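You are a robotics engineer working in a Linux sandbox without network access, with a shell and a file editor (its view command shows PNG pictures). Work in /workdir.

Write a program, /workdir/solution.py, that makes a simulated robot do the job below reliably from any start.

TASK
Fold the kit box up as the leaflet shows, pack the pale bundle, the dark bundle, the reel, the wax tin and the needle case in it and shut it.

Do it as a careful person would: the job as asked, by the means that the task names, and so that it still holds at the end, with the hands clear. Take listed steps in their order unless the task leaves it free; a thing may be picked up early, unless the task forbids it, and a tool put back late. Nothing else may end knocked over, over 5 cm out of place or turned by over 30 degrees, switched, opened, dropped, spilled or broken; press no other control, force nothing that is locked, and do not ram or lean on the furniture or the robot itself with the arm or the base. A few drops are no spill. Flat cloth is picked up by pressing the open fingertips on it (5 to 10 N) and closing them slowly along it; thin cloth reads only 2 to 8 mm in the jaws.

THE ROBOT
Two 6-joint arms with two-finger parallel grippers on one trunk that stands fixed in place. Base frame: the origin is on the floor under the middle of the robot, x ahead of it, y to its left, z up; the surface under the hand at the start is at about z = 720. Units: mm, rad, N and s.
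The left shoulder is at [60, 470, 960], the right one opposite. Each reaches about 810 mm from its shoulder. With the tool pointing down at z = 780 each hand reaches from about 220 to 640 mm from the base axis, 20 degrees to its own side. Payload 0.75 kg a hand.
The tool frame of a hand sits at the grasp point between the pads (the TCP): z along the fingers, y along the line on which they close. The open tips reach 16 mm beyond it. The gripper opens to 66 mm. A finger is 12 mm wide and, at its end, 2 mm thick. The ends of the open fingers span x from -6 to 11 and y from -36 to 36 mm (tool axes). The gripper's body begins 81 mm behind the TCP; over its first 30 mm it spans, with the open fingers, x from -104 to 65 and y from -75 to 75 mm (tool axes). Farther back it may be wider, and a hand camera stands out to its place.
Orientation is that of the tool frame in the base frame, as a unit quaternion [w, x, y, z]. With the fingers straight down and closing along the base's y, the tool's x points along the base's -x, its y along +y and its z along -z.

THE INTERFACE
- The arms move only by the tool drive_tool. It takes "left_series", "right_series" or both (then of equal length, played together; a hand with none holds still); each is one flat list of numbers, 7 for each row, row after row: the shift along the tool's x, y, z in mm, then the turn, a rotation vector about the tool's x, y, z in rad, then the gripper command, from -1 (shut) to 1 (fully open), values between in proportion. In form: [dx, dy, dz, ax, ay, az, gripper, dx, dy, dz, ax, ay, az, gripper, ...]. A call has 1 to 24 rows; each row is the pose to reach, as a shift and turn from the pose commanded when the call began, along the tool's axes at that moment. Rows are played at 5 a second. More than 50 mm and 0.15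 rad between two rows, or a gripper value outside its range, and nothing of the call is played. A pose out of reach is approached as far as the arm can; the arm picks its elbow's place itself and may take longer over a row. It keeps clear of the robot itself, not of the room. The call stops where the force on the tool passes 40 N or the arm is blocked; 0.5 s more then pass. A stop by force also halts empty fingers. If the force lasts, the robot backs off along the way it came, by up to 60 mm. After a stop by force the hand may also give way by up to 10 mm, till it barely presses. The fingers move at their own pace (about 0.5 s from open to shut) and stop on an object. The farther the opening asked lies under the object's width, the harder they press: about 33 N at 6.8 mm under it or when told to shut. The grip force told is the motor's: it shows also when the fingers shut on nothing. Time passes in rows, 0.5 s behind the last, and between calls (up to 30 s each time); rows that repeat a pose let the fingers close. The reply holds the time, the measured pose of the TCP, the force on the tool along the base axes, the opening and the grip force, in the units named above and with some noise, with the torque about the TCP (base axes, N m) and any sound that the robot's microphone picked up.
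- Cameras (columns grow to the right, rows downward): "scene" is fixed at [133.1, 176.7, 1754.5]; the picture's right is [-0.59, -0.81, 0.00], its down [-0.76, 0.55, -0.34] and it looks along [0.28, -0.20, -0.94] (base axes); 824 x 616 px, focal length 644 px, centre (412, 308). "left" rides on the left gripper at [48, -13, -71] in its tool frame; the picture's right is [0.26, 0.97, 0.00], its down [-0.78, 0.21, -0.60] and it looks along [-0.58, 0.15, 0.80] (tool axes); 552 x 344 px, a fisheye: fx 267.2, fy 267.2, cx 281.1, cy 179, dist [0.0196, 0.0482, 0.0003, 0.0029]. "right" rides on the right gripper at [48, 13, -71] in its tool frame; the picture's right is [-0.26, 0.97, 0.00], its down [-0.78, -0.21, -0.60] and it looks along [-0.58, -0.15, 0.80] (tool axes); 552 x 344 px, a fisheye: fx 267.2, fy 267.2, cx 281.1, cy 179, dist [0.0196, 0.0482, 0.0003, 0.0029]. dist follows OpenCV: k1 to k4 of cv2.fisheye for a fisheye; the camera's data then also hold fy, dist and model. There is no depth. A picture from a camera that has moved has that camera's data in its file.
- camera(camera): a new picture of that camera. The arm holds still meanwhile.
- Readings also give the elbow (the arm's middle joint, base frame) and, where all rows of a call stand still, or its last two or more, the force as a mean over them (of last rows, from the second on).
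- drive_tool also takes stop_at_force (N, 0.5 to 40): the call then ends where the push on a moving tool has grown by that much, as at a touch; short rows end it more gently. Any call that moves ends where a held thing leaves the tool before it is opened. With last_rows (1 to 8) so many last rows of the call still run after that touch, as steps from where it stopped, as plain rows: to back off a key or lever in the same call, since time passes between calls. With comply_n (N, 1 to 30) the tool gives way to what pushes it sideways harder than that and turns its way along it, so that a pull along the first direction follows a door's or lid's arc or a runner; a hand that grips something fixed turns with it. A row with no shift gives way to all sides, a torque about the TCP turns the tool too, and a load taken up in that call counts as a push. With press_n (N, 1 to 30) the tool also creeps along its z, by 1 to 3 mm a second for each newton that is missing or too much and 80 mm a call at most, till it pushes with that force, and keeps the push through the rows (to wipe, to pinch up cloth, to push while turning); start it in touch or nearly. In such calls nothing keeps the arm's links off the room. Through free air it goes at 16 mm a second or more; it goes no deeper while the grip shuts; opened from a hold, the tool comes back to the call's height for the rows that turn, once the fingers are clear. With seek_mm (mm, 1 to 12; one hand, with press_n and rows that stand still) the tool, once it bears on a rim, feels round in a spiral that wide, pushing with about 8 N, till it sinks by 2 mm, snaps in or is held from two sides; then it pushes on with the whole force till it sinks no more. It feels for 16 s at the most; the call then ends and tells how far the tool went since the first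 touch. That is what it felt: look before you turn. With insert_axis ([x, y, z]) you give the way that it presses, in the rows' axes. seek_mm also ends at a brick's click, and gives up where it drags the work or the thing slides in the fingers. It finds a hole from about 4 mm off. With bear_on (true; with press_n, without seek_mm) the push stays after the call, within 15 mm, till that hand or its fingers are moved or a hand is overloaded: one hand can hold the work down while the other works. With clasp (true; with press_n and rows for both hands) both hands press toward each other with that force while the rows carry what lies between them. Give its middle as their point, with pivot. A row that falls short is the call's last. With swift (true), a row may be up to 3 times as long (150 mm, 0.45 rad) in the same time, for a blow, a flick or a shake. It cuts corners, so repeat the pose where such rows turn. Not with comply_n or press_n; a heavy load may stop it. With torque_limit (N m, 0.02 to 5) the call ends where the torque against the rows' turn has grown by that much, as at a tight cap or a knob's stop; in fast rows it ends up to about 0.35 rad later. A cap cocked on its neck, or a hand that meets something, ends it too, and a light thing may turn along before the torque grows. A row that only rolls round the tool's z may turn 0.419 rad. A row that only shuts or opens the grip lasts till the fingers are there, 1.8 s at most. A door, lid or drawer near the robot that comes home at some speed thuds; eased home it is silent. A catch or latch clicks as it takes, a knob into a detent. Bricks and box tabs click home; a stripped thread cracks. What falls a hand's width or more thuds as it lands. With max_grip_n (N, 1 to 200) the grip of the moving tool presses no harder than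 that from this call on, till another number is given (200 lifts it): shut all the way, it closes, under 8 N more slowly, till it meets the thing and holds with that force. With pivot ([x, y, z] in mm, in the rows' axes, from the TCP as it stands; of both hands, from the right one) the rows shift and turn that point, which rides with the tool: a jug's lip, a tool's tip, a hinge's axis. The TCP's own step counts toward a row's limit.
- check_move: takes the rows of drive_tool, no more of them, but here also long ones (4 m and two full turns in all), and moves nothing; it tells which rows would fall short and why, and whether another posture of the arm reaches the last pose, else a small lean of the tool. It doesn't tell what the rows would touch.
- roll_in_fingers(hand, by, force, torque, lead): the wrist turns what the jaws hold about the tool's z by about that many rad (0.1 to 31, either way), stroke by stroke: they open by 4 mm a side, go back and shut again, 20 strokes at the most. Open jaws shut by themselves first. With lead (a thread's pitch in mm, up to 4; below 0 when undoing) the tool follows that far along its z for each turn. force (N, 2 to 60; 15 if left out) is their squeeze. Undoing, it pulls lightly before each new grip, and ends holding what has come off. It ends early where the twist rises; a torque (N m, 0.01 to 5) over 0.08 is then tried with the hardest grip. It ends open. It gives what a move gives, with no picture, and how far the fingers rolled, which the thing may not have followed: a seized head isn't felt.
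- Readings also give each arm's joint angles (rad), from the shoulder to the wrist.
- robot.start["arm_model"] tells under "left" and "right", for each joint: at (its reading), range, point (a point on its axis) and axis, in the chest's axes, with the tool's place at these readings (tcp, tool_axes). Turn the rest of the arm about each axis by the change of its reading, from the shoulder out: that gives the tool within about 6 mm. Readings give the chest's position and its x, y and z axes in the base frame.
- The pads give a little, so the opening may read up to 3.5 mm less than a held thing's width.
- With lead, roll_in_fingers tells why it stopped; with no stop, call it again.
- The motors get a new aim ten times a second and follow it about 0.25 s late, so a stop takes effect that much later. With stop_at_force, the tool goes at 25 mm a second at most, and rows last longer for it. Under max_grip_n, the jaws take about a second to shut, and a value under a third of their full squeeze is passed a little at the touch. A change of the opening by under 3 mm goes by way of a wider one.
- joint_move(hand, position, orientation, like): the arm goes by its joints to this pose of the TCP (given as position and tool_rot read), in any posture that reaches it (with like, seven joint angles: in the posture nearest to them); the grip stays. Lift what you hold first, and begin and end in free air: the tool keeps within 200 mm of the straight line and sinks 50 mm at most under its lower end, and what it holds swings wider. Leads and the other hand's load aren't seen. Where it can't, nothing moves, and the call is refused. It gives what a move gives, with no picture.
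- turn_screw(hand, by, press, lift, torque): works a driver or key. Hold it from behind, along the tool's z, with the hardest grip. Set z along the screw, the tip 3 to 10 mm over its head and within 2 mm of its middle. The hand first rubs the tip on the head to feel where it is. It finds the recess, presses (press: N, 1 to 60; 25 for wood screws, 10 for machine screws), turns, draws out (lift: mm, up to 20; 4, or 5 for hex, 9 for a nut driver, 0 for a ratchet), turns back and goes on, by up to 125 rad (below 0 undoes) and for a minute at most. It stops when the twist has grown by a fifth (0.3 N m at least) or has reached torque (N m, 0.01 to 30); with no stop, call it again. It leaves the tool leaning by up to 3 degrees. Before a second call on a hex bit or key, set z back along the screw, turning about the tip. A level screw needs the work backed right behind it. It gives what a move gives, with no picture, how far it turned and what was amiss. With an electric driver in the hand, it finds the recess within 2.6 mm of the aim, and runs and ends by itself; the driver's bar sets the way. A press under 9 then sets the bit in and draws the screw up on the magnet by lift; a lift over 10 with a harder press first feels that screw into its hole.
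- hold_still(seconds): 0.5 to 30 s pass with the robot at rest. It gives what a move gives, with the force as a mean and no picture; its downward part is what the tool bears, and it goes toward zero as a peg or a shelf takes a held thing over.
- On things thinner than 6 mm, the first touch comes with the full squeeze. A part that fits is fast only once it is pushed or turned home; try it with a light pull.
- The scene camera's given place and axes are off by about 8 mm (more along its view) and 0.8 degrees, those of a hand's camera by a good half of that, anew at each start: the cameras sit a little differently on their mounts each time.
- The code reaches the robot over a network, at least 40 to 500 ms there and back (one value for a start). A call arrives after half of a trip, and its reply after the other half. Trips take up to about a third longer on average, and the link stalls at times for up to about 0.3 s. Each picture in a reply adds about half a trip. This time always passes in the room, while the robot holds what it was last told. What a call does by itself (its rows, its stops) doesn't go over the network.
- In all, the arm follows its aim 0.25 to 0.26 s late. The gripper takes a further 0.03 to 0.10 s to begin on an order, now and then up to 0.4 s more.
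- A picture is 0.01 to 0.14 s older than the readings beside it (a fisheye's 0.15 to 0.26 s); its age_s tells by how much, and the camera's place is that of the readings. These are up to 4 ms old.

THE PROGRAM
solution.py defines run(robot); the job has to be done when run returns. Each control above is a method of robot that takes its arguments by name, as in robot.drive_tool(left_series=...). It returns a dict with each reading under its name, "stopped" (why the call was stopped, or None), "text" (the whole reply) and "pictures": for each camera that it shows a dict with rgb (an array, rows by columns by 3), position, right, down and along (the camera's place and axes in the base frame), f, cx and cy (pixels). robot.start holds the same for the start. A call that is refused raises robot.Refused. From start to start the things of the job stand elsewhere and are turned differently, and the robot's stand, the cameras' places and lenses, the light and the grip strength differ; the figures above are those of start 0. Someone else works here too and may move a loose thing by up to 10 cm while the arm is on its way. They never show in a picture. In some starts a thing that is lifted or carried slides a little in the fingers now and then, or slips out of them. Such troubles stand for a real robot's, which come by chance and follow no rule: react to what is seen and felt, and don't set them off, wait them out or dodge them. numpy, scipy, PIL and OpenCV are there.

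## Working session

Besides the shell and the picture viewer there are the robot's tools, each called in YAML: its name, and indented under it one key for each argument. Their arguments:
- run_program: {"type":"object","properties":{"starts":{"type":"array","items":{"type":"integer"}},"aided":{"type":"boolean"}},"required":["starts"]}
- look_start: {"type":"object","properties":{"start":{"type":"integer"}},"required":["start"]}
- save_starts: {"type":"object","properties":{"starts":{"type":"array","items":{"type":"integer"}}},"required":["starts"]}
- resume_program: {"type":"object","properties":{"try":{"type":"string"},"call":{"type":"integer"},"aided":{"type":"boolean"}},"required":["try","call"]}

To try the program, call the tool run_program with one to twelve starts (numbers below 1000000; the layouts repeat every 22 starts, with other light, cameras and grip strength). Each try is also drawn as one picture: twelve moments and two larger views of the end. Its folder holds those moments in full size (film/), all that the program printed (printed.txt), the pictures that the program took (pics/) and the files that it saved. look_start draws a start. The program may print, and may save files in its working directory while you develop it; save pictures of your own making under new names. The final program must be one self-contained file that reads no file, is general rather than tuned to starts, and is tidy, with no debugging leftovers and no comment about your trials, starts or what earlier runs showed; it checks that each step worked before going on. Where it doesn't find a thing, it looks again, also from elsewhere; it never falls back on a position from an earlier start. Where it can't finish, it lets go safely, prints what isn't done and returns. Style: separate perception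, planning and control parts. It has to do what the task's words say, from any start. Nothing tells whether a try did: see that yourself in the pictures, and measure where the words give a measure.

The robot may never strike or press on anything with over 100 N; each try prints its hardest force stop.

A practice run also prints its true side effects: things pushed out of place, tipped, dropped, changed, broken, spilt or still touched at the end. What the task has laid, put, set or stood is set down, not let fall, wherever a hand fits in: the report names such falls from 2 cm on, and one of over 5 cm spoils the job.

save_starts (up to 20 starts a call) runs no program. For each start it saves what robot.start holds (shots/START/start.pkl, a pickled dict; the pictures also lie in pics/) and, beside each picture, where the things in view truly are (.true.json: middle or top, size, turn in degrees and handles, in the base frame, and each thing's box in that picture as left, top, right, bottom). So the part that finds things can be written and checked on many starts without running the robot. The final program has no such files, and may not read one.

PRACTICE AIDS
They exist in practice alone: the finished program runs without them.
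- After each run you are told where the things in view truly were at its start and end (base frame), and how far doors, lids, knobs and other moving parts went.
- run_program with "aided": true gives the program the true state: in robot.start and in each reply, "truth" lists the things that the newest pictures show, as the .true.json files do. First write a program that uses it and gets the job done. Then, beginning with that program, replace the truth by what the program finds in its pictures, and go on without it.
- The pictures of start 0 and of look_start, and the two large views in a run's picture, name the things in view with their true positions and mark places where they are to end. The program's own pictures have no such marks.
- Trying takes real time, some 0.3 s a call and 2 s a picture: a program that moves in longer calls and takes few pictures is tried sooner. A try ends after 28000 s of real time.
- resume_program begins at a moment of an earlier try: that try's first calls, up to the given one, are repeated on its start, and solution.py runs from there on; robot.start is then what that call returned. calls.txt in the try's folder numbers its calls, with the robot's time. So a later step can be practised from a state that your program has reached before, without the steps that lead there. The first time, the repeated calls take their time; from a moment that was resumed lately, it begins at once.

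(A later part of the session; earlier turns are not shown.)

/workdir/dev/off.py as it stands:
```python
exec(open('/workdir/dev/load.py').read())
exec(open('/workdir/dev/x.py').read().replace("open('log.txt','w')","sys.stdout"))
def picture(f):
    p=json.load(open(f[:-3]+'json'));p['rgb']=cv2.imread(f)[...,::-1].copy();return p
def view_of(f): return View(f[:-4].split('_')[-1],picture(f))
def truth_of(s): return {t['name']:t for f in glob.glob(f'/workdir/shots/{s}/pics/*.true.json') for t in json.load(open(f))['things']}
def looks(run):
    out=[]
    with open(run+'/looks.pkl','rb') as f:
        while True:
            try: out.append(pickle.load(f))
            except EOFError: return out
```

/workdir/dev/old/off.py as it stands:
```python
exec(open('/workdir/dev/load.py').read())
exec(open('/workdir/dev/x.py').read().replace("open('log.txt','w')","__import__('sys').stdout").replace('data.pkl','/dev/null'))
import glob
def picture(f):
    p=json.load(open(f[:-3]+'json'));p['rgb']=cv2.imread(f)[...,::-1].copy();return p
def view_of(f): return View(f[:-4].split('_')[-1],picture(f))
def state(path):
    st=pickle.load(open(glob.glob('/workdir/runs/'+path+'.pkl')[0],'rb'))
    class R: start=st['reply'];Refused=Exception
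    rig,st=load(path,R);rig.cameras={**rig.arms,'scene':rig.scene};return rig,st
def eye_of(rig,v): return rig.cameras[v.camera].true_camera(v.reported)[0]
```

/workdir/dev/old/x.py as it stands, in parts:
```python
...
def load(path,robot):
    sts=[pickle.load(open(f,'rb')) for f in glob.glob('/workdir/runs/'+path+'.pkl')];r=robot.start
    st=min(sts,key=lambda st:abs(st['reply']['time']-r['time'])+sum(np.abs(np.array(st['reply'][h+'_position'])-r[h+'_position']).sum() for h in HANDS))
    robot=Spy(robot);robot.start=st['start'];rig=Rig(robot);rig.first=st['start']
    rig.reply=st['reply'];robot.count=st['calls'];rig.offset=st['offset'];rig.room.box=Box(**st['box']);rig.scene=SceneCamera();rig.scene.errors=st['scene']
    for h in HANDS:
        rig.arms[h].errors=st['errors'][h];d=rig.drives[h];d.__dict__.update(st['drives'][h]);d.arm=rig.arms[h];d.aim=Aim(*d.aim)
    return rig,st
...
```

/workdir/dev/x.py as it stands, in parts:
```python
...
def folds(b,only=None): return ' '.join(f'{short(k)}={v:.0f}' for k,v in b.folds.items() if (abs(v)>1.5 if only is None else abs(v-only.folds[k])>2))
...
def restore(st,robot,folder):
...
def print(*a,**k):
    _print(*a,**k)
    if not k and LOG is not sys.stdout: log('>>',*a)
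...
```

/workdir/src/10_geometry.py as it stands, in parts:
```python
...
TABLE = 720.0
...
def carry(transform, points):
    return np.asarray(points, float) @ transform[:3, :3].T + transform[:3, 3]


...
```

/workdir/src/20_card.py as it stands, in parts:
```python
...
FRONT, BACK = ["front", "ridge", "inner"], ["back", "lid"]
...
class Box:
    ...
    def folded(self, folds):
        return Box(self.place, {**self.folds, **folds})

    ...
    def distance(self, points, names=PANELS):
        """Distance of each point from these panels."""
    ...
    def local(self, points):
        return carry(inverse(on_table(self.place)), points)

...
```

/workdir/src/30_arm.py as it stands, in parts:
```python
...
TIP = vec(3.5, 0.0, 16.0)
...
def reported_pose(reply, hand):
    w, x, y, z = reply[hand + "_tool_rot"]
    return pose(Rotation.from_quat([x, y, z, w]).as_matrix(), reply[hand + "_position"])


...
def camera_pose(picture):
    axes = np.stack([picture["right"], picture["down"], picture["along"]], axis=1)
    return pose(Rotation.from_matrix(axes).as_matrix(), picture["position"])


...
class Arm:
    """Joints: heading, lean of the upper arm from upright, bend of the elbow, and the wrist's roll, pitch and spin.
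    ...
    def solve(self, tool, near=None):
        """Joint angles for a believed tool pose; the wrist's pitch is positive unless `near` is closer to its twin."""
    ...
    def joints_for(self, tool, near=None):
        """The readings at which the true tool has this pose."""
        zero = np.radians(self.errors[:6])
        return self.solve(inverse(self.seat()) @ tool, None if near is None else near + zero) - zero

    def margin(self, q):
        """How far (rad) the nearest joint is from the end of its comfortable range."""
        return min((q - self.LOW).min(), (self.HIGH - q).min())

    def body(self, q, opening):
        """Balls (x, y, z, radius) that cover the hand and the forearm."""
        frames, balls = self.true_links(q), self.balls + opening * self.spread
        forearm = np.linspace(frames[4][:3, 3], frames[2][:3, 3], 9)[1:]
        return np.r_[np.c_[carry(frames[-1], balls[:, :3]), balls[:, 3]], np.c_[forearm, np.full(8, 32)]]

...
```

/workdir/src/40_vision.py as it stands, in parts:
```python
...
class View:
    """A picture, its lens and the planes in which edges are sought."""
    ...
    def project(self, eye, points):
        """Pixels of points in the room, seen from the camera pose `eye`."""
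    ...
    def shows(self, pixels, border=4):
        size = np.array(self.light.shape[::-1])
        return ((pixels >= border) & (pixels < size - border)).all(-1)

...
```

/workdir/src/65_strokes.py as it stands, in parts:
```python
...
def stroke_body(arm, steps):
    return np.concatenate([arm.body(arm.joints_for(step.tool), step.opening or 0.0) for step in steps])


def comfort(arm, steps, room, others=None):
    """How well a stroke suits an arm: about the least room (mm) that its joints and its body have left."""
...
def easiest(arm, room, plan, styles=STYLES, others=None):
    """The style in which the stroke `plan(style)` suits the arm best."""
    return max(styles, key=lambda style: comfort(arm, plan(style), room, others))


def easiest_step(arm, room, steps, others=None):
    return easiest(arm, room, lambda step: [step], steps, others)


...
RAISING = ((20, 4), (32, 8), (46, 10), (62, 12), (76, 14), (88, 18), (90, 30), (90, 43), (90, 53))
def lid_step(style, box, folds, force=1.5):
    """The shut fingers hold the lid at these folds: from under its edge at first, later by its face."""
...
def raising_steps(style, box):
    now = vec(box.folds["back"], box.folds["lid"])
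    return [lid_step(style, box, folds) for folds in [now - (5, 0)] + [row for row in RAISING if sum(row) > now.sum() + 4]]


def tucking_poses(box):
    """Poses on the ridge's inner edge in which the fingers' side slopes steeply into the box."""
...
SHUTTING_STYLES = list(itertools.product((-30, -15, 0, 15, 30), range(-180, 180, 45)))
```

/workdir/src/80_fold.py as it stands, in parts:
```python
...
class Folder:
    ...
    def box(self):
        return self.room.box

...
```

```bash
cd /workdir; awk '/^== raise the back wall 1/,/^## /' runs/040_start116/log.txt | cut -c1-170 | grep -v "^>>";awk '/^== raise the back wall 3/,/^## /' runs/040_start116/log.txt | cut -c1-170 | grep -v "^>>"; awk '/^== shut the lid 1/,/^## /' runs/040_start116/log.txt | cut -c1-170 | grep -v "^>>"; awk '/^== shut the lid 3/,/^## /' runs/040_start116/log.txt | cut -c1-170 | grep -v "^>>"
```

```text
== raise the back wall 1 t=1632 #828
    press      r [-1.1 -0.7  3.8] lag [-1.1 -0.7 -0.4] F [-7 -6 14] w 0.0 #835 
    press      r [-0.9 -0.6  3.6] lag [0.2 0.1 0. ] F [-2 -3 28] w 0.0 #836 
    left Style(lean=-10, flip=1) holder lean 22.0 [-1.1 -0.7  3.5]
    lift_lid   l [  6.3 312.3  19.2] lag [1.6 0.7 0.3] F [-4  3  4] w 1.8 | H [0.2 0.2 0. ] #842 flap=58
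    lift_lid   l [  3.8 264.7 131.5] lag [-0.8 -2.5 -0.7] F [-3  3 -3] w 1.8 | H [-0.3  0.6  0.3] #844 lid=28 back=10
    lift_lid   l [  0.9 193.6 191.4] lag [-3.8 -1.1 -8.9] F [ -7   9 -14] w 2.0 | H [-1.2  2.1  2.9] #846 flap=38 inner=94 ridge=85 tilt 2 moved [-1.2  3.3  1.5]
    lift_lid   l [  6.7 140.  216.4] lag [ 2.1  3.8 -9.2] F [-14  22 -19] w 2.0 | H [0.9 3.3 7.1] #848 flap=24 inner=98 sR=88 ridge=81 beR=74 back=16 tilt 5 moved [0.8 4.
   !! 849 drive_tool ['stopped in row 3 (left hand): the force on the tool passed its limit at 40 N (the readings are from after the stop); the commanded pose is now the 
    withdraw   r [  2.3  -7.3 143.7] lag [2.  0.4 6.2] F [ 2  1 -7] w 12.0 #850 
## t=1702 #863 [302.5 147.5  -2.9] front=90 ridge=80 inner=99 lid=22 flap=42 sL=91 feL=90 beL=96 wL=88 sR=89 feR=90 beR=74 wR=89
== raise the back wall 3 t=1890 #963
    press      r [-0.4 -0.3  3.9] lag [-0.4 -0.3 -0.4] F [-9 -8 17] w 0.0 #967 
    press      r [-0.2 -0.2  3.7] lag [0.2 0.2 0.1] F [-6 -5 28] w 0.0 #968 
    left Style(lean=-10, flip=1) holder lean 22.0 [-0.4 -0.3  3.6]
    lift_lid   l [  4.1 308.1  35.1] lag [-0.5 -2.7 -1.6] F [-5  2  3] w 1.8 | H [0.3 0.4 0.1] #976 flap=51
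    lift_lid   l [  3.  263.5 130.9] lag [-1.6 -3.8 -1.4] F [-4  3 -1] w 1.8 | H [ 0.1  0.5 -0. ] #978 flap=56 lid=23 back=16
    lift_lid   l [  1.7 192.  196.4] lag [-3.  -2.6 -3.8] F [-7  8 -7] w 2.0 | H [-0.3  1.4  0.2] #980 beR=84
    lift_lid   l [  5.1 136.2 221.6] lag [ 0.4  0.  -4. ] F [-12  17 -14] w 1.8 | H [0.7 2.  0.1] #982 flap=31 back=63 beR=87
    lift_lid   l [  4.8 230.8 170.8] lag [ 0.2 -2.5 -0.4] F [ 10 -12  -4] w 1.8 | H [ 0.7  2.1 -0. ] #984 flap=52 beR=85 lid=17 back=33
    lift_lid   l [  3.7 232.5 171. ] lag [-0.9 -0.8 -0.2] F [ 2 -3 -4] w 49.7 | H [ 0.7  2.1 -0. ] #986 flap=52 beR=85 back=22
## t=1961 #999 [388.5 -66.4  -0.4] front=90 ridge=77 inner=102 back=21 lid=15 flap=52 sL=91 feL=90 beL=95 wL=88 sR=88 feR=90 beR=85 wR=89
== shut the lid 1 t=2191 #1117
    press      r [ -0.3 -84.   55.5] lag [-0.3 -0.9  1.8] F [-9 -5 17] w 0.0 #1124 
    press      r [  1.  -85.3  53.7] lag [ 1.3 -1.3 -1.4] F [-5 -5 28] w 0.0 #1125 
   !! 1132 drive_tool ['stopped in row 11 (left hand): the force on the tool passed its limit at 40 N (the readings are from after the stop); the commanded pose is now th
    withdraw   r [  29.8 -116.4  159.7] lag [ 8.6 -5.8 21.4] F [ 1  1 -7] w 12.0 #1133 
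## t=2254 #1145 [412.6 -76.5  -8.4] front=90 ridge=77 inner=102 back=22 lid=22 flap=52 sL=90 feL=90 beL=96 wL=88 sR=89 feR=90 beR=85 wR=88
== shut the lid 3 t=2531 #1292
    press      r [ 16.4 -94.7  63.5] lag [ 16.4 -11.6   9.8] F [0 0 3] w 0.0 #1299 
    press      r [  26.6 -113.1   57.1] lag [ 10.2 -18.3  -6.1] F [3 1 0] w 0.0 #1300 
    shut_lid   l [ 20.6  31.2 135.9] lag [20.6 10.4 31.2] F [-15  18  21] w 0.0 | H [ 18.7 -27.2  -6.5] #1308 lid=67 beL=99 back=52 moved [ 14.9 -45.3   1.1]
    shut_lid   r [  14.7 -134.2   87.2] lag [14.7 -6.1 23.5] F [ 7  3 -7] w 0.0 | H [-2.2 -7.1  4.5] #1311 lid=68 back=49 moved [ -1.1 -76.3   6.1]
    shut_lid   l [-2.1  8.2 82.4] lag [-2.1  0.  -0.3] F [-9  8  3] w 0.0 #1314 lid=72 back=42 moved [  -2.1 -101.3    7.1]
    _tuck_flap r [  12.8 -131.3   74.6] lag [ 12.8 -10.   15.1] F [-7 -4  2] w 0.0 | H [-1.9 -0.4 -0.3] #1317 lid=72 back=42 moved [  -2.1 -101.3    7.1]
    _tuck_flap r [  13.9 -112.4   75.7] lag [13.9 -9.1 16.3] F [-6 -5  2] w 0.0 | H [-1.9 -0.3 -1.1] #1324 lid=72 back=42 moved [  -2.1 -101.3    7.1]
    _tuck_flap r [ 11.6 -98.8  76.1] lag [11.6 -3.5 16.6] F [-6 -4  2] w 0.0 | H [-3.4 -0.  -4. ] #1327 lid=73 back=42 moved [  -2.1 -101.3    7.1]
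    _tuck_flap r [  9.9 -88.7  77.7] lag [ 9.9 -1.4 18.2] F [-7 -5  3] w 0.0 | H [-3.3 -0.3 -4.1] #1330 lid=73 back=42 moved [  -2.1 -101.3    7.1]
    _tuck_flap r [ 10.1 -78.4  79.1] lag [10.1  0.9 19.7] F [-6 -6  2] w 0.0 | H [-3.4 -0.4 -4.3] #1333 lid=73 back=42 moved [  -2.1 -101.3    7.1]
    _tuck_flap r [ 10.3 -78.1  79. ] lag [10.3  1.2 19.6] F [-5 -5  2] w 0.0 | H [-3.4 -0.6 -4.3] #1336 lid=73 back=42 moved [  -2.1 -101.3    7.1]
    _tuck_flap r [ 10.4 -81.7  67.6] lag [10.4 -2.4 12.2] F [-1 -1  3] w 0.0 | H [-3.5 -0.7 -4.3] #1339 lid=73 back=42 moved [  -2.1 -101.3    7.1]
    _tuck_flap l [-7.4  4.5 67.6] lag [-7.4 -1.4 -8.6] F [-7  8  3] w 0.0 | H [10.4 -2.5 11.7] #1342 lid=56 back=37 moved [  -5.2 -126.3    9.1]
    _tuck_flap l [-7.3  4.3 60.7] lag [-7.3  0.1 -8.7] F [-10   9   5] w 0.0 | H [10.3 -2.5 11.6] #1345 lid=61 back=35 moved [  -5.2 -126.3    9.1]
    _tuck_flap r [  28.2 -167.   115.3] lag [ 17.9 -15.2  18.2] F [ 8  4 -5] w 0.0 | H [-6.9 -0.3 -8.7] #1348 lid=61 back=35 moved [  -4.2 -127.3    9.1]
    shut_lid   l [-5.6  3.  56.4] lag [-5.6 -0.1 -6.1] F [-8  7  4] w 0.0 #1351 lid=66 back=30 moved [  -4.2 -130.3    9.1]
    shut_lid   l [-6.9  5.6 46.1] lag [-6.9  3.  -9.4] F [-10  10   7] w 0.0 #1354 lid=77 moved [  -5.2 -131.3    8.1]
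    shut_lid   l [-10.2   8.   36.6] lag [-10.2   5.4 -19. ] F [-7  5  6] w 0.0 #1357 lid=88 back=9 moved [  -5.2 -131.3    8.1]
    shut_lid   l [-2.1  1.7 64.5] lag [-2.1 -0.9 -3. ] F [ 1 -1 -6] w 0.0 #1360 lid=61 back=34 moved [  -5.2 -131.3    8.1]
## t=2631 #1372 [ 425.2 -224.    -5.7] front=90 ridge=78 inner=102 back=23 lid=42 flap=54 sL=90 feL=90 beL=96 wL=87 sR=89 feR=90 beR=85 wR=86
```

```bash
cd /workdir; sed -n '1128,1136p' runs/040_start116/calls.txt | cut -c1-250; ls runs/040_start116/pics | tail -60 | grep png | tr '\n' ' '; ls runs/040_start116/film; for s in 110 117 131 123; do echo; echo $s; grep -E "^(==|##|   !!|TROUBLE|DONE|CRASH)" runs/040_start$s/log.txt | awk '/fold front ear -1 1/,0' | sed -E 's/ \(the readings.*//; s/the force on the tool passed its limit/FORCE/; s/ t=[0-9]+//' | cut -c1-150 | paste -sd' ' | sed 's/== /\n/g' | sed -E 's/front=(89|90) //; s/sL=(8[6-9]|9[0-3]) //; s/sR=(8[6-9]|9[0-3]) //; s/fe[LR]=(8[6-9]|9[0-6]) //g; s/w[LR]=(8[6-9]|9[0-6]) ?//g' | head -26; done
```

```text
1128 2214.4 s drive_tool
1129 2215.5 s drive_tool
1130 2216.6 s drive_tool
1131 2222.2 s drive_tool
1132 2224.9 s drive_tool
1133 2228.2 s drive_tool
1134 2232.4 s drive_tool
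1135 2233.3 s joint_move
1136 2237.8 s drive_tool
774_left.png 784_left.png 799_left.png 803_right.png 805_scene.png 825_left.png 839_left.png 843_right.png 846_scene.png 864_left.png 878_left.png 882_right.png 884_scene.png 898_left.png 900_left.png 902_left.png 904_left.png 913_left.png 917_right.png 919_scene.png 946_left.png 950_right.png 952_scene.png 968_left.png 970_left.png 972_left.png 974_left.png 983_left.png 987_right.png 989_scene.png 00_0s.png
01_100s.png
02_221s.png
03_517s.png
04_713s.png
05_1015s.png
06_1329s.png
07_1562s.png
08_1765s.png
09_2065s.png
10_2388s.png
11_2632s.png

110

fold front ear -1 1 #340 ## #376 [418.5 -11.2  -4. ] beL=-33 sR=94 feR=-37 beR=-37 
fold front ear +1 1 #376 ## #415 [406.9  -6.7  -4.4] beL=-33 beR=-37 
fold back ear -1 1 #415 ## #452 [415.8  -3.   -3.6] beL=89 beR=-37 
fold back ear +1 1 #452 ## #490 [407.   -1.9  -4.3] beL=89 beR=88 
raise the front wall 1 #490 ## #540 [409.6  -2.7  -4.4] front=44 ridge=5 beL=89 beR=88 
roll the front wall over 1 #540 ## #595 [409.5  -6.7  -5.6] ridge=78 inner=101 beL=89 beR=88 
seat the tabs 1 #595    !! 602 drive_tool ['heard: click, click'] ## #616 [408.6  -8.7  -5.8] ridge=90 inner=90 beL=89 beR=88 
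bring the card within reach 2 #616 ## #647 [391.6 -68.3  -2.1] ridge=90 inner=90 beL=89 beR=88 
fold wing -1 1 #647 ## #699 [394.3 -72.7  -2.1] ridge=90 inner=90 beL=89 beR=71 
fold wing +1 1 #699 ## #736 [392.9 -72.9  -1.6] ridge=89 inner=90 beL=88 beR=71 
fold the flap 1 #736 ## #776 [392.  -75.6  -1.5] ridge=89 inner=90 flap=55 beL=88 beR=71 
raise the back wall 1 #776    !! 799 drive_tool ['stopped in row 3 (left hand): FORCE at 40 N ## #813 [308.  150.1  -2. ] ridge=80 inner=99 lid=23 flap=42 beL=88 beR=76 
bring the card within reach 3 #813    !! 822 drive_tool ['stopped in row 4 (left hand): FORCE at 51 N ## #836 [313.  153.5  -3.2] ridge=80 inner=99 lid=22 flap=42 beL=88 beR=76 
bring the card within reach 4 #836    !! 846 drive_tool ['stopped in row 4 (left hand): FORCE at 47 N ## #860 [317.7 161.8  -2.3] ridge=80 inner=99 lid=21 flap=42 beL=88 beR=76 
bring the card within reach 5 #860    !! 870 drive_tool ['stopped in row 4 (left hand): FORCE at 47 N ## #884 [318.5 167.8  -3.5] ridge=80 inner=99 lid=21 flap=42 beL=88 beR=76 
bring the card within reach 6 #884    !! 894 drive_tool ['stopped in row 4 (left hand): FORCE at 47 N ## #908 [322.9 172.3  -3.4] ridge=80 inner=98 lid=20 flap=43 beL=88 beR=76 
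bring the card within reach 7 #908    !! 918 drive_tool ['stopped in row 4 (left hand): FORCE at 46 N ## #932 [325.4 177.6  -4.5] ridge=81 inner=98 lid=20 flap=43 beL=88 beR=76 
bring the card within reach 8 #932    !! 942 drive_tool ['stopped in row 4 (left hand): FORCE at 50 N ## #956 [328.2 182.7  -4.8] ridge=81 inner=98 lid=20 flap=43 beL=88 beR=76 TROUBLE bring the card within reach

117

fold front ear -1 1 #312 ## #351 [419.7  -9.9  -0.3] beL=-40 feR=-33 beR=-33 
fold front ear +1 1 #351 ## #390 [407.9  -6.5  -0.3] beL=-40 beR=-33 
fold back ear -1 1 #390 ## #429 [409.1  -5.9  -0.4] beL=91 beR=-33 
fold back ear +1 1 #429 ## #468 [401.5  -5.6  -1.7] beL=91 feR=77 beR=88 
raise the front wall 1 #468 ## #512 [404.   -6.6  -1.9] front=44 ridge=11 beL=91 sR=84 beR=88 
roll the front wall over 1 #512 ## #568 [402.9  -9.7  -2.7] ridge=78 inner=101 beL=91 beR=88 
seat the tabs 1 #568    !! 575 drive_tool ['heard: click, click'] ## #589 [402.4 -10.3  -2.8] ridge=90 inner=89 beL=91 beR=88 
bring the card within reach 2 #589 ## #621 [392.  -68.9  -1.2] ridge=90 inner=89 beL=90 beR=88 
fold wing -1 1 #621 ## #662 [390.8 -73.1  -1.9] ridge=90 inner=89 beL=90 beR=71 
fold wing +1 1 #662 ## #700 [390.1 -74.7  -1.7] ridge=90 inner=89 beL=90 beR=71 
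fold the flap 1 #700 ## #750 [388.2 -77.9  -1.8] ridge=90 inner=89 flap=56 beL=90 beR=71 
raise the back wall 1 #750    !! 773 drive_tool ['stopped in row 3 (left hand): FORCE at 40 N ## #787 [294.3 150.7  -5.1] ridge=79 inner=100 lid=25 flap=42 beL=90 beR=77 
bring the card within reach 3 #787    !! 798 drive_tool ["left hand out of reach, approached as far as the arm can: row 1 (row 1: the arm would meet the robot's body; short by 12.0 mm a ## #815 [295.1 150.4  -4.9] ridge=80 inner=100 lid=25 flap=43 beL=90 beR=77 
bring the card within reach 4 #815    !! 829 drive_tool ['stopped in row 3 (left hand): FORCE at 45 N ## #845 [290.  158.4  -6.6] ridge=80 inner=100 lid=15 flap=43 beL=90 beR=77 
bring the card within reach 5 #845    !! 860 drive_tool ['stopped in row 4 (left hand): FORCE at 57 N ## #876 [287.6 159.3 -10.9] ridge=82 inner=98 lid=9 flap=43 beL=90 beR=77 
bring the card within reach 6 #876    !! 891 drive_tool ['stopped in row 3 (left hand): FORCE at 59 N ## #907 [277.2 159.  -15. ] ridge=82 inner=97 lid=7 flap=43 beL=90 beR=77 
bring the card within reach 7 #907    !! 922 drive_tool ['stopped in row 4 (left hand): FORCE at 53 N ## #938 [263.8 161.8 -21.1] ridge=82 inner=97 lid=6 flap=44 beL=90 beR=77 
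bring the card within reach 8 #938    !! 953 drive_tool ['stopped in row 4 (left hand): FORCE at 55 N ## #969 [266.5 165.6 -22.3] ridge=82 inner=97 lid=7 flap=55 beL=90 beR=77 TROUBLE bring the card within reach

131

fold front ear -1 1 #374 ## #413 [417.3 -12.7  -6.1] beL=-30 feR=-16 beR=-16 
fold front ear +1 1 #413 ## #450 [404.6  -6.6  -7.4] beL=-30 beR=-16 
fold back ear -1 1 #450 ## #487 [411.6  -3.8  -6.5] beL=88 beR=-16 
fold back ear +1 1 #487 ## #524 [401.3  -2.1  -8.3] beL=88 beR=86 
bring the card within reach 3 #524 ## #552 [395.1   3.4  -5.9] beL=88 beR=86 
raise the front wall 1 #552 ## #594 [395.4   3.4  -5.9] front=43 ridge=10 beL=88 beR=86 
roll the front wall over 1 #594 ## #649 [394.1   1.9  -6.6] ridge=78 inner=101 beL=88 beR=86 
seat the tabs 1 #649    !! 656 drive_tool ['heard: click, click'] ## #670 [393.5  -0.2  -6.8] ridge=90 inner=89 beL=88 beR=86 
bring the card within reach 4 #670 ## #703 [389.5 -65.5  -2. ] ridge=90 inner=89 beL=88 beR=85 
fold wing -1 1 #703 ## #760 [383.4 -64.5  -4. ] ridge=90 inner=89 beL=88 beR=68 
fold wing +1 1 #760 ## #800 [383.8 -63.1  -3.5] ridge=90 inner=89 beL=88 beR=68 
fold the flap 1 #800 ## #837 [381.3 -66.5  -3.8] ridge=90 inner=89 flap=54 beL=88 beR=68 
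raise the back wall 1 #837    !! 858 drive_tool ['stopped in row 3 (left hand): FORCE at 40 N ## #872 [304.7 149.6  -2.4] ridge=83 inner=96 back=-2 lid=21 flap=41 beL=88 beR=72 
bring the card within reach 5 #872 ## #904 [386.9 -66.3  -0. ] ridge=83 inner=96 lid=4 flap=53 beL=88 beR=72 
raise the back wall 2 #904    !! 927 drive_tool ['stopped in row 3 (left hand): FORCE at 40 N ## #941 [316.8 150.8  -1.2] ridge=81 inner=98 lid=22 flap=41 beL=87 beR=74 
bring the card within reach 6 #941 ## #974 [390.6 -64.3   1.1] ridge=82 inner=98 back=-2 lid=7 flap=53 beL=87 beR=74 
raise the back wall 3 #974    !! 995 drive_tool ['stopped in row 3 (left hand): FORCE at 40 N ## #1009 [319.8 153.5  -0.8] ridge=78 inner=101 back=3 lid=23 flap=41 beL=87 beR=79 
bring the card within reach 7 #1009 ## #1043 [391.7 -62.5   0.1] ridge=79 inner=100 lid=4 flap=53 beL=87 beR=79 
raise the back wall 4 #1043 ## #1082 [391.5 -61.3   0.3] ridge=79 inner=100 back=18 lid=14 flap=49 beL=88 beR=86 
pack the pale bundle 1 #1082 
pack the dark bundle 1 #1105 
pack the reel 1 #1149 
pack the wax tin 1 #1172 
pack the needle case 1 #1192 
shut the lid 1 #1234    !! 1249 drive_tool ['stopped in row 13 (left hand): FORCE at 40 N ## #1262 [422.5 -87.1 -11.5] ridge=79 inner=100 back=19 lid=24 flap=49 beL=88 wL=84 beR=86 

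123

fold front ear -1 1 #377 ## #408 [415.5  -7.   -0.3] beL=-34 sR=94 feR=-37 beR=-37 
fold front ear +1 1 #408 ## #447 [408.6  -4.6  -0.1] beL=-34 beR=-37 
fold back ear -1 1 #447 ## #484 [418.   -1.8   0.5] beL=89 beR=-37 
fold back ear +1 1 #484 ## #523 [409.8  -2.6  -0.3] beL=89 feR=73 beR=87 
fold front ear +1 2 #523 ## #561 [397.5   2.7  -1.7] beL=89 beR=80 
raise the front wall 1 #561 ## #603 [398.7   1.9  -1.9] front=44 ridge=6 beL=89 beR=80 
roll the front wall over 1 #603 ## #657 [397.3   0.2  -2.8] ridge=77 inner=102 beL=89 beR=80 
seat the tabs 1 #657    !! 663 drive_tool ['heard: click, click'] ## #677 [396.5  -1.8  -3. ] ridge=89 inner=90 beL=89 beR=80 
bring the card within reach 3 #677 ## #709 [391.5 -70.1  -1.4] ridge=89 inner=90 beL=89 beR=80 
fold wing -1 1 #709    !! 732 drive_tool ['stopped in row 9 (left hand): FORCE at 47 N ## #746 [389.8 -71.8  -1.8] ridge=89 inner=90 beL=89 beR=71 
fold wing -1 2 #746 ## #821 [365.9 -87.8 -24.5] ridge=89 inner=90 beL=85 beR=71 
bring the card within reach 4 #821 ## #852 [334.  -69.7 -16.7] ridge=89 inner=90 beL=85 beR=71 
bring the card within reach 5 #852 ## #883 [331.3 -69.8 -15.8] ridge=89 inner=90 beL=85 beR=71 
bring the card within reach 6 #883 ## #914 [334.6 -68.9 -15.6] ridge=89 inner=90 beL=85 beR=71 
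bring the card within reach 7 #914 ## #946 [335.9 -70.3 -14.9] ridge=89 inner=90 beL=85 beR=71 
bring the card within reach 8 #946 ## #978 [335.8 -70.9 -14.6] ridge=89 inner=90 beL=85 beR=71 TROUBLE bring the card within reach
```

```bash
cd /workdir; cat dev/load.py; cat dev/dry.py | head -70; awk '/^== bring the card within reach 5/,/^## /' runs/040_start123/log.txt | cut -c1-150; awk '/^== fold wing -1 1/,/^## /' runs/040_start123/log.txt | cut -c1-150
```

```text
import glob
for _f in sorted(glob.glob('/workdir/src/*.py')): exec(compile(open(_f).read(),_f,'exec'))
import pickle,time,json
np.set_printoptions(precision=2,suppress=True,linewidth=200)
# dry run: python3 dev/dry.py LAYOUT... ; follows the aims exactly and reports margins
exec(open('/workdir/dev/off.py').read())
V='-v' in sys.argv;W={};rows=[0,0]
def play(self,aims,**o):
    n=max(map(len,aims.values()));rows[0]+=n;rows[1]+=1;c=callers()
    for k in range(n):
        for h,s in aims.items(): d=self.drives[h];d.command=d.advance(s[min(k,len(s)-1)])
        if k%2 and k<n-1: continue
        for h in aims:
            b=self.body(h);a=self.arms[h];q=self.drives[h].aim.joints;m=np.minimum(q-a.LOW,a.HIGH-q)
            for key,v in (('m'+h[0],(round(float(m.min()),2),int(m.argmin()))),('hands',round(gap_between(b,self.body(other(h))).min())),('room'+h[0],round(self.room.clearance(b[36:]).min()))):
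                W[key]=min(W.get(key,v),v)
            if '-w' in sys.argv and (g:=self.room.clearance(b[36:])).min()<5: _print('   low',h,c[:3],36+g.argmin(),g.min().round(),self.room.box.local(b[36+g.argmin(),:3]))
            if 'travel' in c and self.room.box: v=round(self.room.sparing(PANELS).finger_clearance(b[:36]).min());W['trav']=min(W.get('trav',v),v)
Rig.play=play;Rig.joints=lambda s,h:s.drives[h].aim.joints;Rig.anchor=lambda s,h:None
Packer._check_grip=lambda *a:None
def shoot(s,c): return (c,None)
Eyes.shoot=shoot;save=lambda j:None
def calibrate(s):
    s.room.box=truthbox(T);s.room.leaflet=find_leaflet(leaflet_foot(scene,scene.reported))
    if '-c' in sys.argv:
      for h,arm in s.rig.arms.items():
        s.shoot_from(h,survey_posture(arm,s.room,h==front_hand(s.room.box)))
        for q in calibration_postures(arm,s.room.box,s.rig.joints(h)): s.rig.travel(h,q)
        s.rig.retire(h)
Eyes.calibrate=calibrate
def see_card(s,shots,p):
    if len(shots)==1: s.room.box.folds[p[0]]=16
    elif p[0][0]=='side': s.room.box.folds.update(dict.fromkeys(p[1:],-25))
    elif p[0]=='front' and s.room.box.latched(): s.rig.clicks+=1
Eyes.see_card=see_card
Eyes.see_things=lambda s,sh:s.room.things.update({n:truththing(T,n) for n in KINDS if n not in s.room.things})
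Eyes.see_thing=lambda *a:True
_bare=Eyes.is_bare
def is_bare(s,P):
    s.overviews=[(scene,scene.reported)];l,t,sh=colours_at(scene,scene.reported,P)
    return _bare(s,P)|(l<.8*mat_colour(scene,scene.reported)[0])&(abs(P[...,1]+390)>10)&(P[...,1]>-390)
Eyes.is_bare=is_bare
def attempt(s,name,act,*a):
    t0=time.time();r=_attempt(s,name,act,*a)
    bad=min(W.get('ml',(1,))[0],W.get('mr',(1,))[0])<0 or W.get('hands',99)<42 or min(W.get('rooml',99),W.get('roomr',99))<0 or W.get('trav',99)<8
    if V or bad: _print(f'{name:26s}',W,'t=%d'%(rows[0]*.2+rows[1]*.75),'cpu %.0f'%(time.time()-t0),'BAD'*bad)
    W.clear();return r
Job.attempt=attempt
if not V: Folder.team_up=_team
if '-f' in sys.argv:
    Eyes.survey=lambda s,p:setattr(s.rig,'clicks',2)
    for n,f in dict(fold_side=lambda s,n:{n:88},fold_wing=lambda s,n:{n:88},fold_ear=lambda s,n:{n:88},raise_front=lambda s:{'front':45},roll_over=lambda s:dict.fromkeys(FRONT,89),fold_flap=lambda s:{'flap':53},lift_lid=lambda s:{'back':19},shut_lid=lambda s:dict(back=90,lid=90,flap=88)).items():
        setattr(Folder,n,lambda s,*a,f=f:s.box.folds.update(f(s,*a)))
for s in [int(a) for a in sys.argv[1:] if a[0]!='-']:
    class R: count=0;Refused=Exception;hold_still=lambda **k:None
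    R.start=pickle.load(open(f'/workdir/shots/{s}/start.pkl','rb'));T=truth_of(s);scene=View('scene',R.start['pictures']['scene'])
    job=Job(R);rows[:]=0,0;_print('--- layout',s)
    for d in job.rig.drives.values(): d.command=d.advance(d.aim);d.known=True
    go(job);_print('t=%d'%(rows[0]*.2+rows[1]*.75))
== bring the card within reach 5 t=1648 #852
    press      r [ 2.4 24.8 23.2] lag [ 2.4  9.8 19.9] F [-2 -6  3] w 0.0 #859 
    press      r [ 1.4 25.7 24.1] lag [-1.   0.9  1.1] F [ 2  6 -6] w 0.0 #860 
    press      l [  0.  200.3   4.1] lag [ 0.   0.3 -0.2] F [-6  3 16] w 0.0 | H [-1.   1.6  2.7] #867 
    press      l [  0.4 200.2   4.1] lag [ 0.4 -0.2  0.3] F [-5  2 18] w 0.0 | H [-1.   1.6  2.8] #868 
    drag       r [16.  18.4 39.2] lag [13.6 -6.4 16.3] F [-8 -8  3] w 0.0 | H [-3.1 -2.3  0.6] #869 
    drag       r [ 0.3 29.7 38.2] lag [-2.1  4.9 15.2] F [-7 -8  3] w 0.0 | H [-3.3 -2.7  0.7] #870 
    drag       r [ 3.8 27.3 38. ] lag [ 1.5  2.4 15.1] F [-2 -3  3] w 0.0 | H [-3.3 -2.7  0.6] #871 
    drag       r [  7.3  31.1 144.9] lag [ 3.4  3.8 36.9] F [ 1  2 -6] w 0.0 #872 
## t=1708 #883 [331.3 -69.8 -15.8] front=89 ridge=89 inner=90 sL=90 feL=90 beL=85 sR=91 feR=90 beR=71
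== fold wing -1 1 t=1396 #709
    press      r [ 25.6 188.8   2.8] lag [ 0.6 -1.2 -1.1] F [ -7 -11  14] w 0.0 #716 
    press      r [ 25.6 188.1   2.9] lag [-0.  -0.7  0.4] F [-1 -1 21] w 0.0 #717 
    left Style(lean=35, flip=1) holder lean 44.0 [ 25.6 188.8   2.5]
    catch_edge l [-96.3 203.5   6.2] lag [-2.3  2.4  0. ] F [-8 10 25] w 65.9 | H [ 0.2 -0.8  0.2] #724 
    catch_edge l [-96.  203.7   6. ] lag [-1.2  0.2 -0.2] F [-14   7  18] w 65.9 | H [ 0.  -1.1 -0.1] #725 
    catch_edge l [-90.7 205.8   6. ] lag [ 3.8  2.1 -0. ] F [-17   0  19] w 65.9 | H [-0.1 -1.1 -0.1] #726 
    catch_edge l [-86.4 207.8   5.7] lag [ 2.9  2.  -0.3] F [-16   3  13] w 66.2 | H [-0.4 -1.7 -0.1] #727 
    catch_edge l [-58.  219.9  34.6] lag [18.  12.1 -0.5] F [ 0  0 -6] w 65.9 | H [-0.5 -1.5 -0.1] #728 
    catch_edge l [-97.5 201.2  36.5] lag [0.4 0.1 0.4] F [ 6 -4 -7] w 65.9 | H [-0.5 -1.2  0. ] #729 
  glance t=1432 #731 [390.4 -69.8  -1.8] beR=71
   !! 732 drive_tool ['stopped in row 9 (left hand): the force on the tool passed its limit at 47 N (the readings are from after the stop); the comman
>> Setback (fold wing -1): a move was cut short: stopped in row 9 (left hand): the force on the tool passed its limit at 47 N (the readings are from a
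    withdraw   l [-98.  216.7 144.7] lag [ 1.2 -2.3  5.4] F [ 0  0 -6] w 65.9 | H [-0.7 -0.8  0.3] #733 
    withdraw   r [ 29.7 176.2 187.3] lag [ 7.7  5.3 50.8] F [ 1  2 -6] w 12.2 #734 
## t=1471 #746 [389.8 -71.8  -1.8] front=89 ridge=89 inner=90 sL=90 feL=90 beL=89 sR=91 feR=90 beR=71
```

View /workdir/runs/040_start116/film/09_2065s.png

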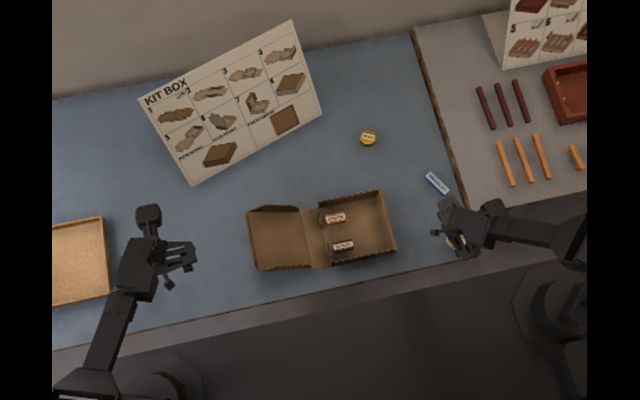

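```bash
cd /workdir; cat > tmp/s1.py <<'E'
exec(open('/workdir/dev/off.py').read())
class R: count=0;Refused=Exception;start={}
for run,n in (('116','1117'),('131','1234')):
    st=pickle.load(open(f'runs/040_start{run}/st_{n}.pkl','rb'));job=restore(st,R,f'runs/040_start{run}');rig=job.rig;box=job.room.box;room=job.room
    arm,helper=rig.arms['left'],rig.arms['right']
    plan=lambda style: raising_steps(style, box) + [lid_step(style, box, (90, 80))]
    style = easiest(arm, room, plan, SHUTTING_STYLES)
    for _ in range(2):
        tuck = easiest_step(helper, room, tucking_poses(box), stroke_body(arm, plan(style)[-1:]))
        style = easiest(arm, room, plan, SHUTTING_STYLES, stroke_body(helper, [tuck]))
    print(run,style,folds(box),comfort(arm,plan(style),room))
    for f,s in zip([(box.folds['back']-5,box.folds['lid'])]+[r for r in RAISING if sum(r)>box.folds['back']+box.folds['lid']+4],raising_steps(style,box)):
        b=box.folded(dict(zip(BACK,f)));q=arm.joints_for(s.tool);B=arm.body(q,0);d=b.distance(B[:,:3])-B[:,3]
        print(f,box.local(carry(s.tool,TIP)),'margin %.2f'%arm.margin(q),q,'fing',d[:36].min().round(),d[:36].argmin(),'body',d[36:].min().round(),36+d[36:].argmin(),'table',(B[:,2]-B[:,3]-TABLE).min().round())
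E
python3 tmp/s1.py; ls runs/040_start116/pics | grep -E "^(8[0-9][0-9]|9)" | tr '\n' ' ' | cut -c1-100; grep -n "camera" runs/040_start116/calls.txt | wc -l;  ls runs/040_start116/pics/*.png | wc -l; ls runs/040_start116/pics | grep -E "^1[0-9]{3}_.*png" | tr '\n' ' '
```

```text
116 (0, 0) front=90 ridge=77 inner=102 back=21 lid=15 flap=52 sL=91 feL=90 beL=95 wL=88 sR=88 feR=90 beR=85 wR=89 42.04043292432264
(16.4, 15.4) [  0.  268.7  70.8] margin 0.56 [-0.4  0.7  1.9 -1.3  0.8  2.3] fing 3.0 9 body 44.0 37 table 68.0
(46, 10) [  0.  210.2 144.1] margin 0.55 [-0.5  0.5  1.8 -1.   0.7  1.8] fing 3.0 9 body 62.0 37 table 141.0
(62, 12) [  0.  152.6 172.6] margin 0.54 [-0.7  0.5  1.6 -0.9  0.7  1.5] fing 0.0 0 body 69.0 36 table 170.0
(76, 14) [  0.  103.9 171. ] margin 0.52 [-0.8  0.6  1.5 -0.8  0.7  1.3] fing 0.0 0 body 67.0 36 table 169.0
(88, 18) [  0.   62.7 156.6] margin 0.51 [-0.8  0.7  1.3 -0.7  0.7  1.2] fing 0.0 0 body 73.0 36 table 154.0
(90, 30) [  0.   41.2 137.2] margin 0.49 [-0.9  0.8  1.2 -0.7  0.7  1.1] fing 0.0 0 body 84.0 36 table 135.0
(90, 43) [  0.   29.7 116.5] margin 0.48 [-0.9  0.9  1.2 -0.6  0.7  1.1] fing 0.0 18 body 89.0 62 table 114.0
(90, 53) [  0.   20.3 104.1] margin 0.44 [-0.9  0.9  1.1 -0.6  0.7  1.1] fing 0.0 18 body 82.0 62 table 102.0
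131 (0, 0) front=90 ridge=79 inner=100 back=18 lid=14 flap=49 sL=90 feL=90 beL=88 wL=86 sR=88 feR=90 beR=86 wR=91 43.19205255029543
(13.0, 14.5) [ -0.  274.9  57.1] margin 0.53 [-0.3  0.7  2.  -1.3  0.7  2.4] fing 3.0 12 body 40.0 37 table 54.0
(32, 8) [  0.  250.3 102.8] margin 0.53 [-0.4  0.6  1.9 -1.2  0.7  2.1] fing 3.0 9 body 49.0 37 table 100.0
(46, 10) [  0.  210.2 144.1] margin 0.52 [-0.5  0.5  1.8 -1.1  0.7  1.8] fing 3.0 9 body 60.0 37 table 141.0
(62, 12) [  0.  152.6 172.6] margin 0.50 [-0.6  0.5  1.7 -0.9  0.7  1.5] fing 0.0 0 body 68.0 36 table 170.0
(76, 14) [ -0.  103.9 171. ] margin 0.48 [-0.7  0.6  1.5 -0.8  0.7  1.4] fing 0.0 0 body 67.0 36 table 169.0
(88, 18) [ -0.   62.7 156.6] margin 0.47 [-0.8  0.7  1.4 -0.7  0.7  1.2] fing 0.0 0 body 73.0 36 table 154.0
(90, 30) [  0.   41.2 137.2] margin 0.45 [-0.8  0.8  1.3 -0.7  0.7  1.2] fing 0.0 0 body 84.0 36 table 135.0
(90, 43) [ -0.   29.7 116.5] margin 0.43 [-0.9  0.9  1.2 -0.7  0.6  1.2] fing 0.0 18 body 89.0 62 table 114.0
(90, 53) [  0.   20.3 104.1] margin 0.43 [-0.9  0.9  1.2 -0.6  0.6  1.1] fing 0.0 18 body 82.0 62 table 102.0
803_right.json 803_right.png 805_scene.json 805_scene.png 825_left.json 825_left.png 839_left.json 8
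245
248
1013_left.png 1017_right.png 1019_scene.png 1032_left.png 1034_left.png 1036_left.png 1038_left.png 1040_left.png 1042_left.png 1049_left.png 1053_right.png 1055_scene.png 1058_left.png 1078_left.png 1082_left.png 1098_left.png 1103_right.png 1124_right.png 1128_right.png 1150_right.png 1154_right.png 1174_right.png 1197_left.png 1201_right.png 1203_scene.png 1206_right.png 1209_right.png 1225_left.png 1228_left.png 1231_left.png 1235_right.png 1238_right.png 1241_right.png 1243_scene.png 1246_right.png 1262_left.png 1265_left.png 1268_left.png 1272_right.png 1275_right.png 1278_right.png 1280_scene.png 1302_left.png 1306_right.png 1308_scene.png 1311_right.png 1314_right.png 1330_left.png 1333_left.png 1336_left.png 1340_right.png 1344_right.png 1348_right.png 1350_scene.png 1365_left.png 1366_right.png 1368_left.png 1369_right.png 1371_left.png 1372_right.png 1374_left.png 1375_right.png 1381_left.png 1382_right.png 1384_left.png 1385_right.png 1387_left.png 1388_right.png 1390_left.png 1391_right.png 1393_left.png 1394_right.png 1396_left.png 1397_right.png 1399_left.png 1400_right.png 1402_left.png 1403_right.png 1405_left.png 1406_right.png 1408_left.png 1409_right.png 1411_left.png 1412_right.png 1414_left.png 1415_right.png 1417_left.png 1418_right.png 1424_left.png 1428_right.png 1430_scene.png 
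```

```bash
cd /workdir; python3 - <<'E'
exec(open('dev/off.py').read())
s=pickle.load(open('shots/0/start.pkl','rb'));print(s['arm_model']['right']['range'])
# rectify the leaflet from the best hand picture
best=None
for run in sorted(glob.glob('runs/040_*')):
    st=pickle.load(open(sorted(glob.glob(run+'/st_*'))[2],'rb'));F=st['leaflet']['frame'];W=st['leaflet']['width']
    for f in glob.glob(run+'/pics/*_scene.png')[:1]+glob.glob(run+'/pics/*_right.png')[:80]:
        p=json.load(open(f[:-3]+'json'));eye=camera_pose(p);c=carry(F,np.array([(0,y,z) for y in(0,W) for z in(20,280)]))
        p['rgb']=np.zeros((344,552,3),np.uint8);v=View('x',p);px=v.project(eye,c)
        if 'scene' not in f and v.shows(px,-30).all():
            a=cv2.contourArea(px[[0,1,3,2]].astype(np.float32))
            if not best or a>best[0]: best=(a,f,F,W)
print(best and best[:2])
E
ls tmp | head -50
```

```text
[[-3.05433, 3.05433], [-1.81514, 1.22173], [0.0, 0.0], [0.03491, 3.10669], [-3.05433, 3.05433], [-1.8326, 2.19911], [-3.05433, 3.05433]]
(40758.49703902332, 'runs/040_start131/pics/000_right.png')
a.png
all0.png
all1.png
b.png
cal.pkl
d1.txt
d2.txt
leaf.png
mosaic.npy
o.png
ortho39.png
ortho9.png
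s1.py
```

View /workdir/tmp/leaf.png

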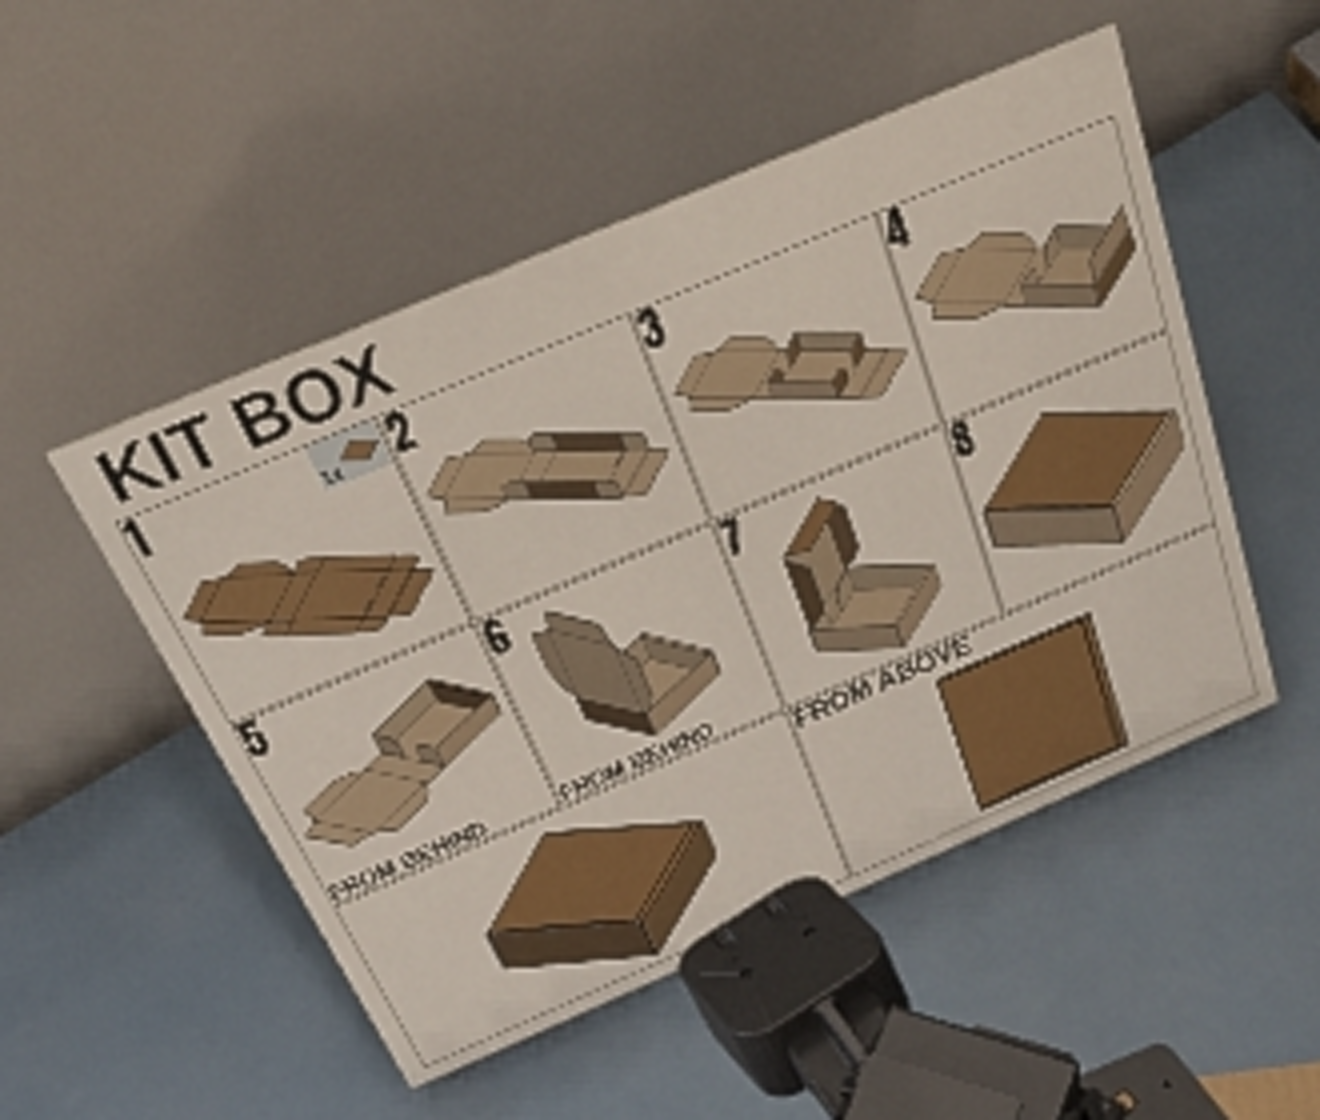

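```bash
cd /workdir; python3 - <<'E'
exec(open('dev/off.py').read())
s=pickle.load(open('shots/0/start.pkl','rb'));a=Arm('right',s);q=a.solve(reported_pose(s,'right'));print(q,s['right_joint angles'])
for run,n in(('112',None),):
    for f in sorted(glob.glob(f'runs/040_start{run}/st_*'))[-3:]:
        st=pickle.load(open(f,'rb'));q=a.solve(reported_pose(st['reply'],'right'));print(q,st['reply']['right_joint angles'])
E
grep -h -A3 "Style" runs/040_start112/log.txt | grep -A2 "lean=40" | head -8 | cut -c1-200
```

```text
[ 0.9  0.5  1.2 -0.   1.5  0.9] [0.902, 0.255, 0.0, 1.361, 0.0, 1.541, 0.895]
[0.3 0.1 1.9 0.  1.2 0.4] [0.297, -0.136, 0.0, 2.108, 0.024, 1.216, 0.379]
[0.3 0.1 1.9 0.  1.2 0.4] [0.3, -0.143, 0.0, 2.112, 0.024, 1.206, 0.382]
[0.3 0.1 1.9 0.  1.2 0.4] [0.298, -0.141, 0.0, 2.119, 0.023, 1.211, 0.375]
    right Style(lean=40, flip=-1) holder lean 34.0 [-18.7  45.9   4.1]
   !! 257 drive_tool ['right hand out of reach, approached as far as the arm can: row 3 (row 3: joint 2 at its end (1 is at the shoulder); short by 6.0 mm and 0.017 rad)']
>> Setback (fold side +1): a move was cut short: out of reach
--
    right Style(lean=40, flip=1) holder lean 34.0 [-19.7  45.3   4.4]
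   !! 286 drive_tool ['right hand out of reach, approached as far as the arm can: row 3 (row 3: joint 2 at its end (1 is at the shoulder); short by 7.0 mm and 0.0 rad)']
>> Setback (fold side +1): a move was cut short: out of reach
--
```

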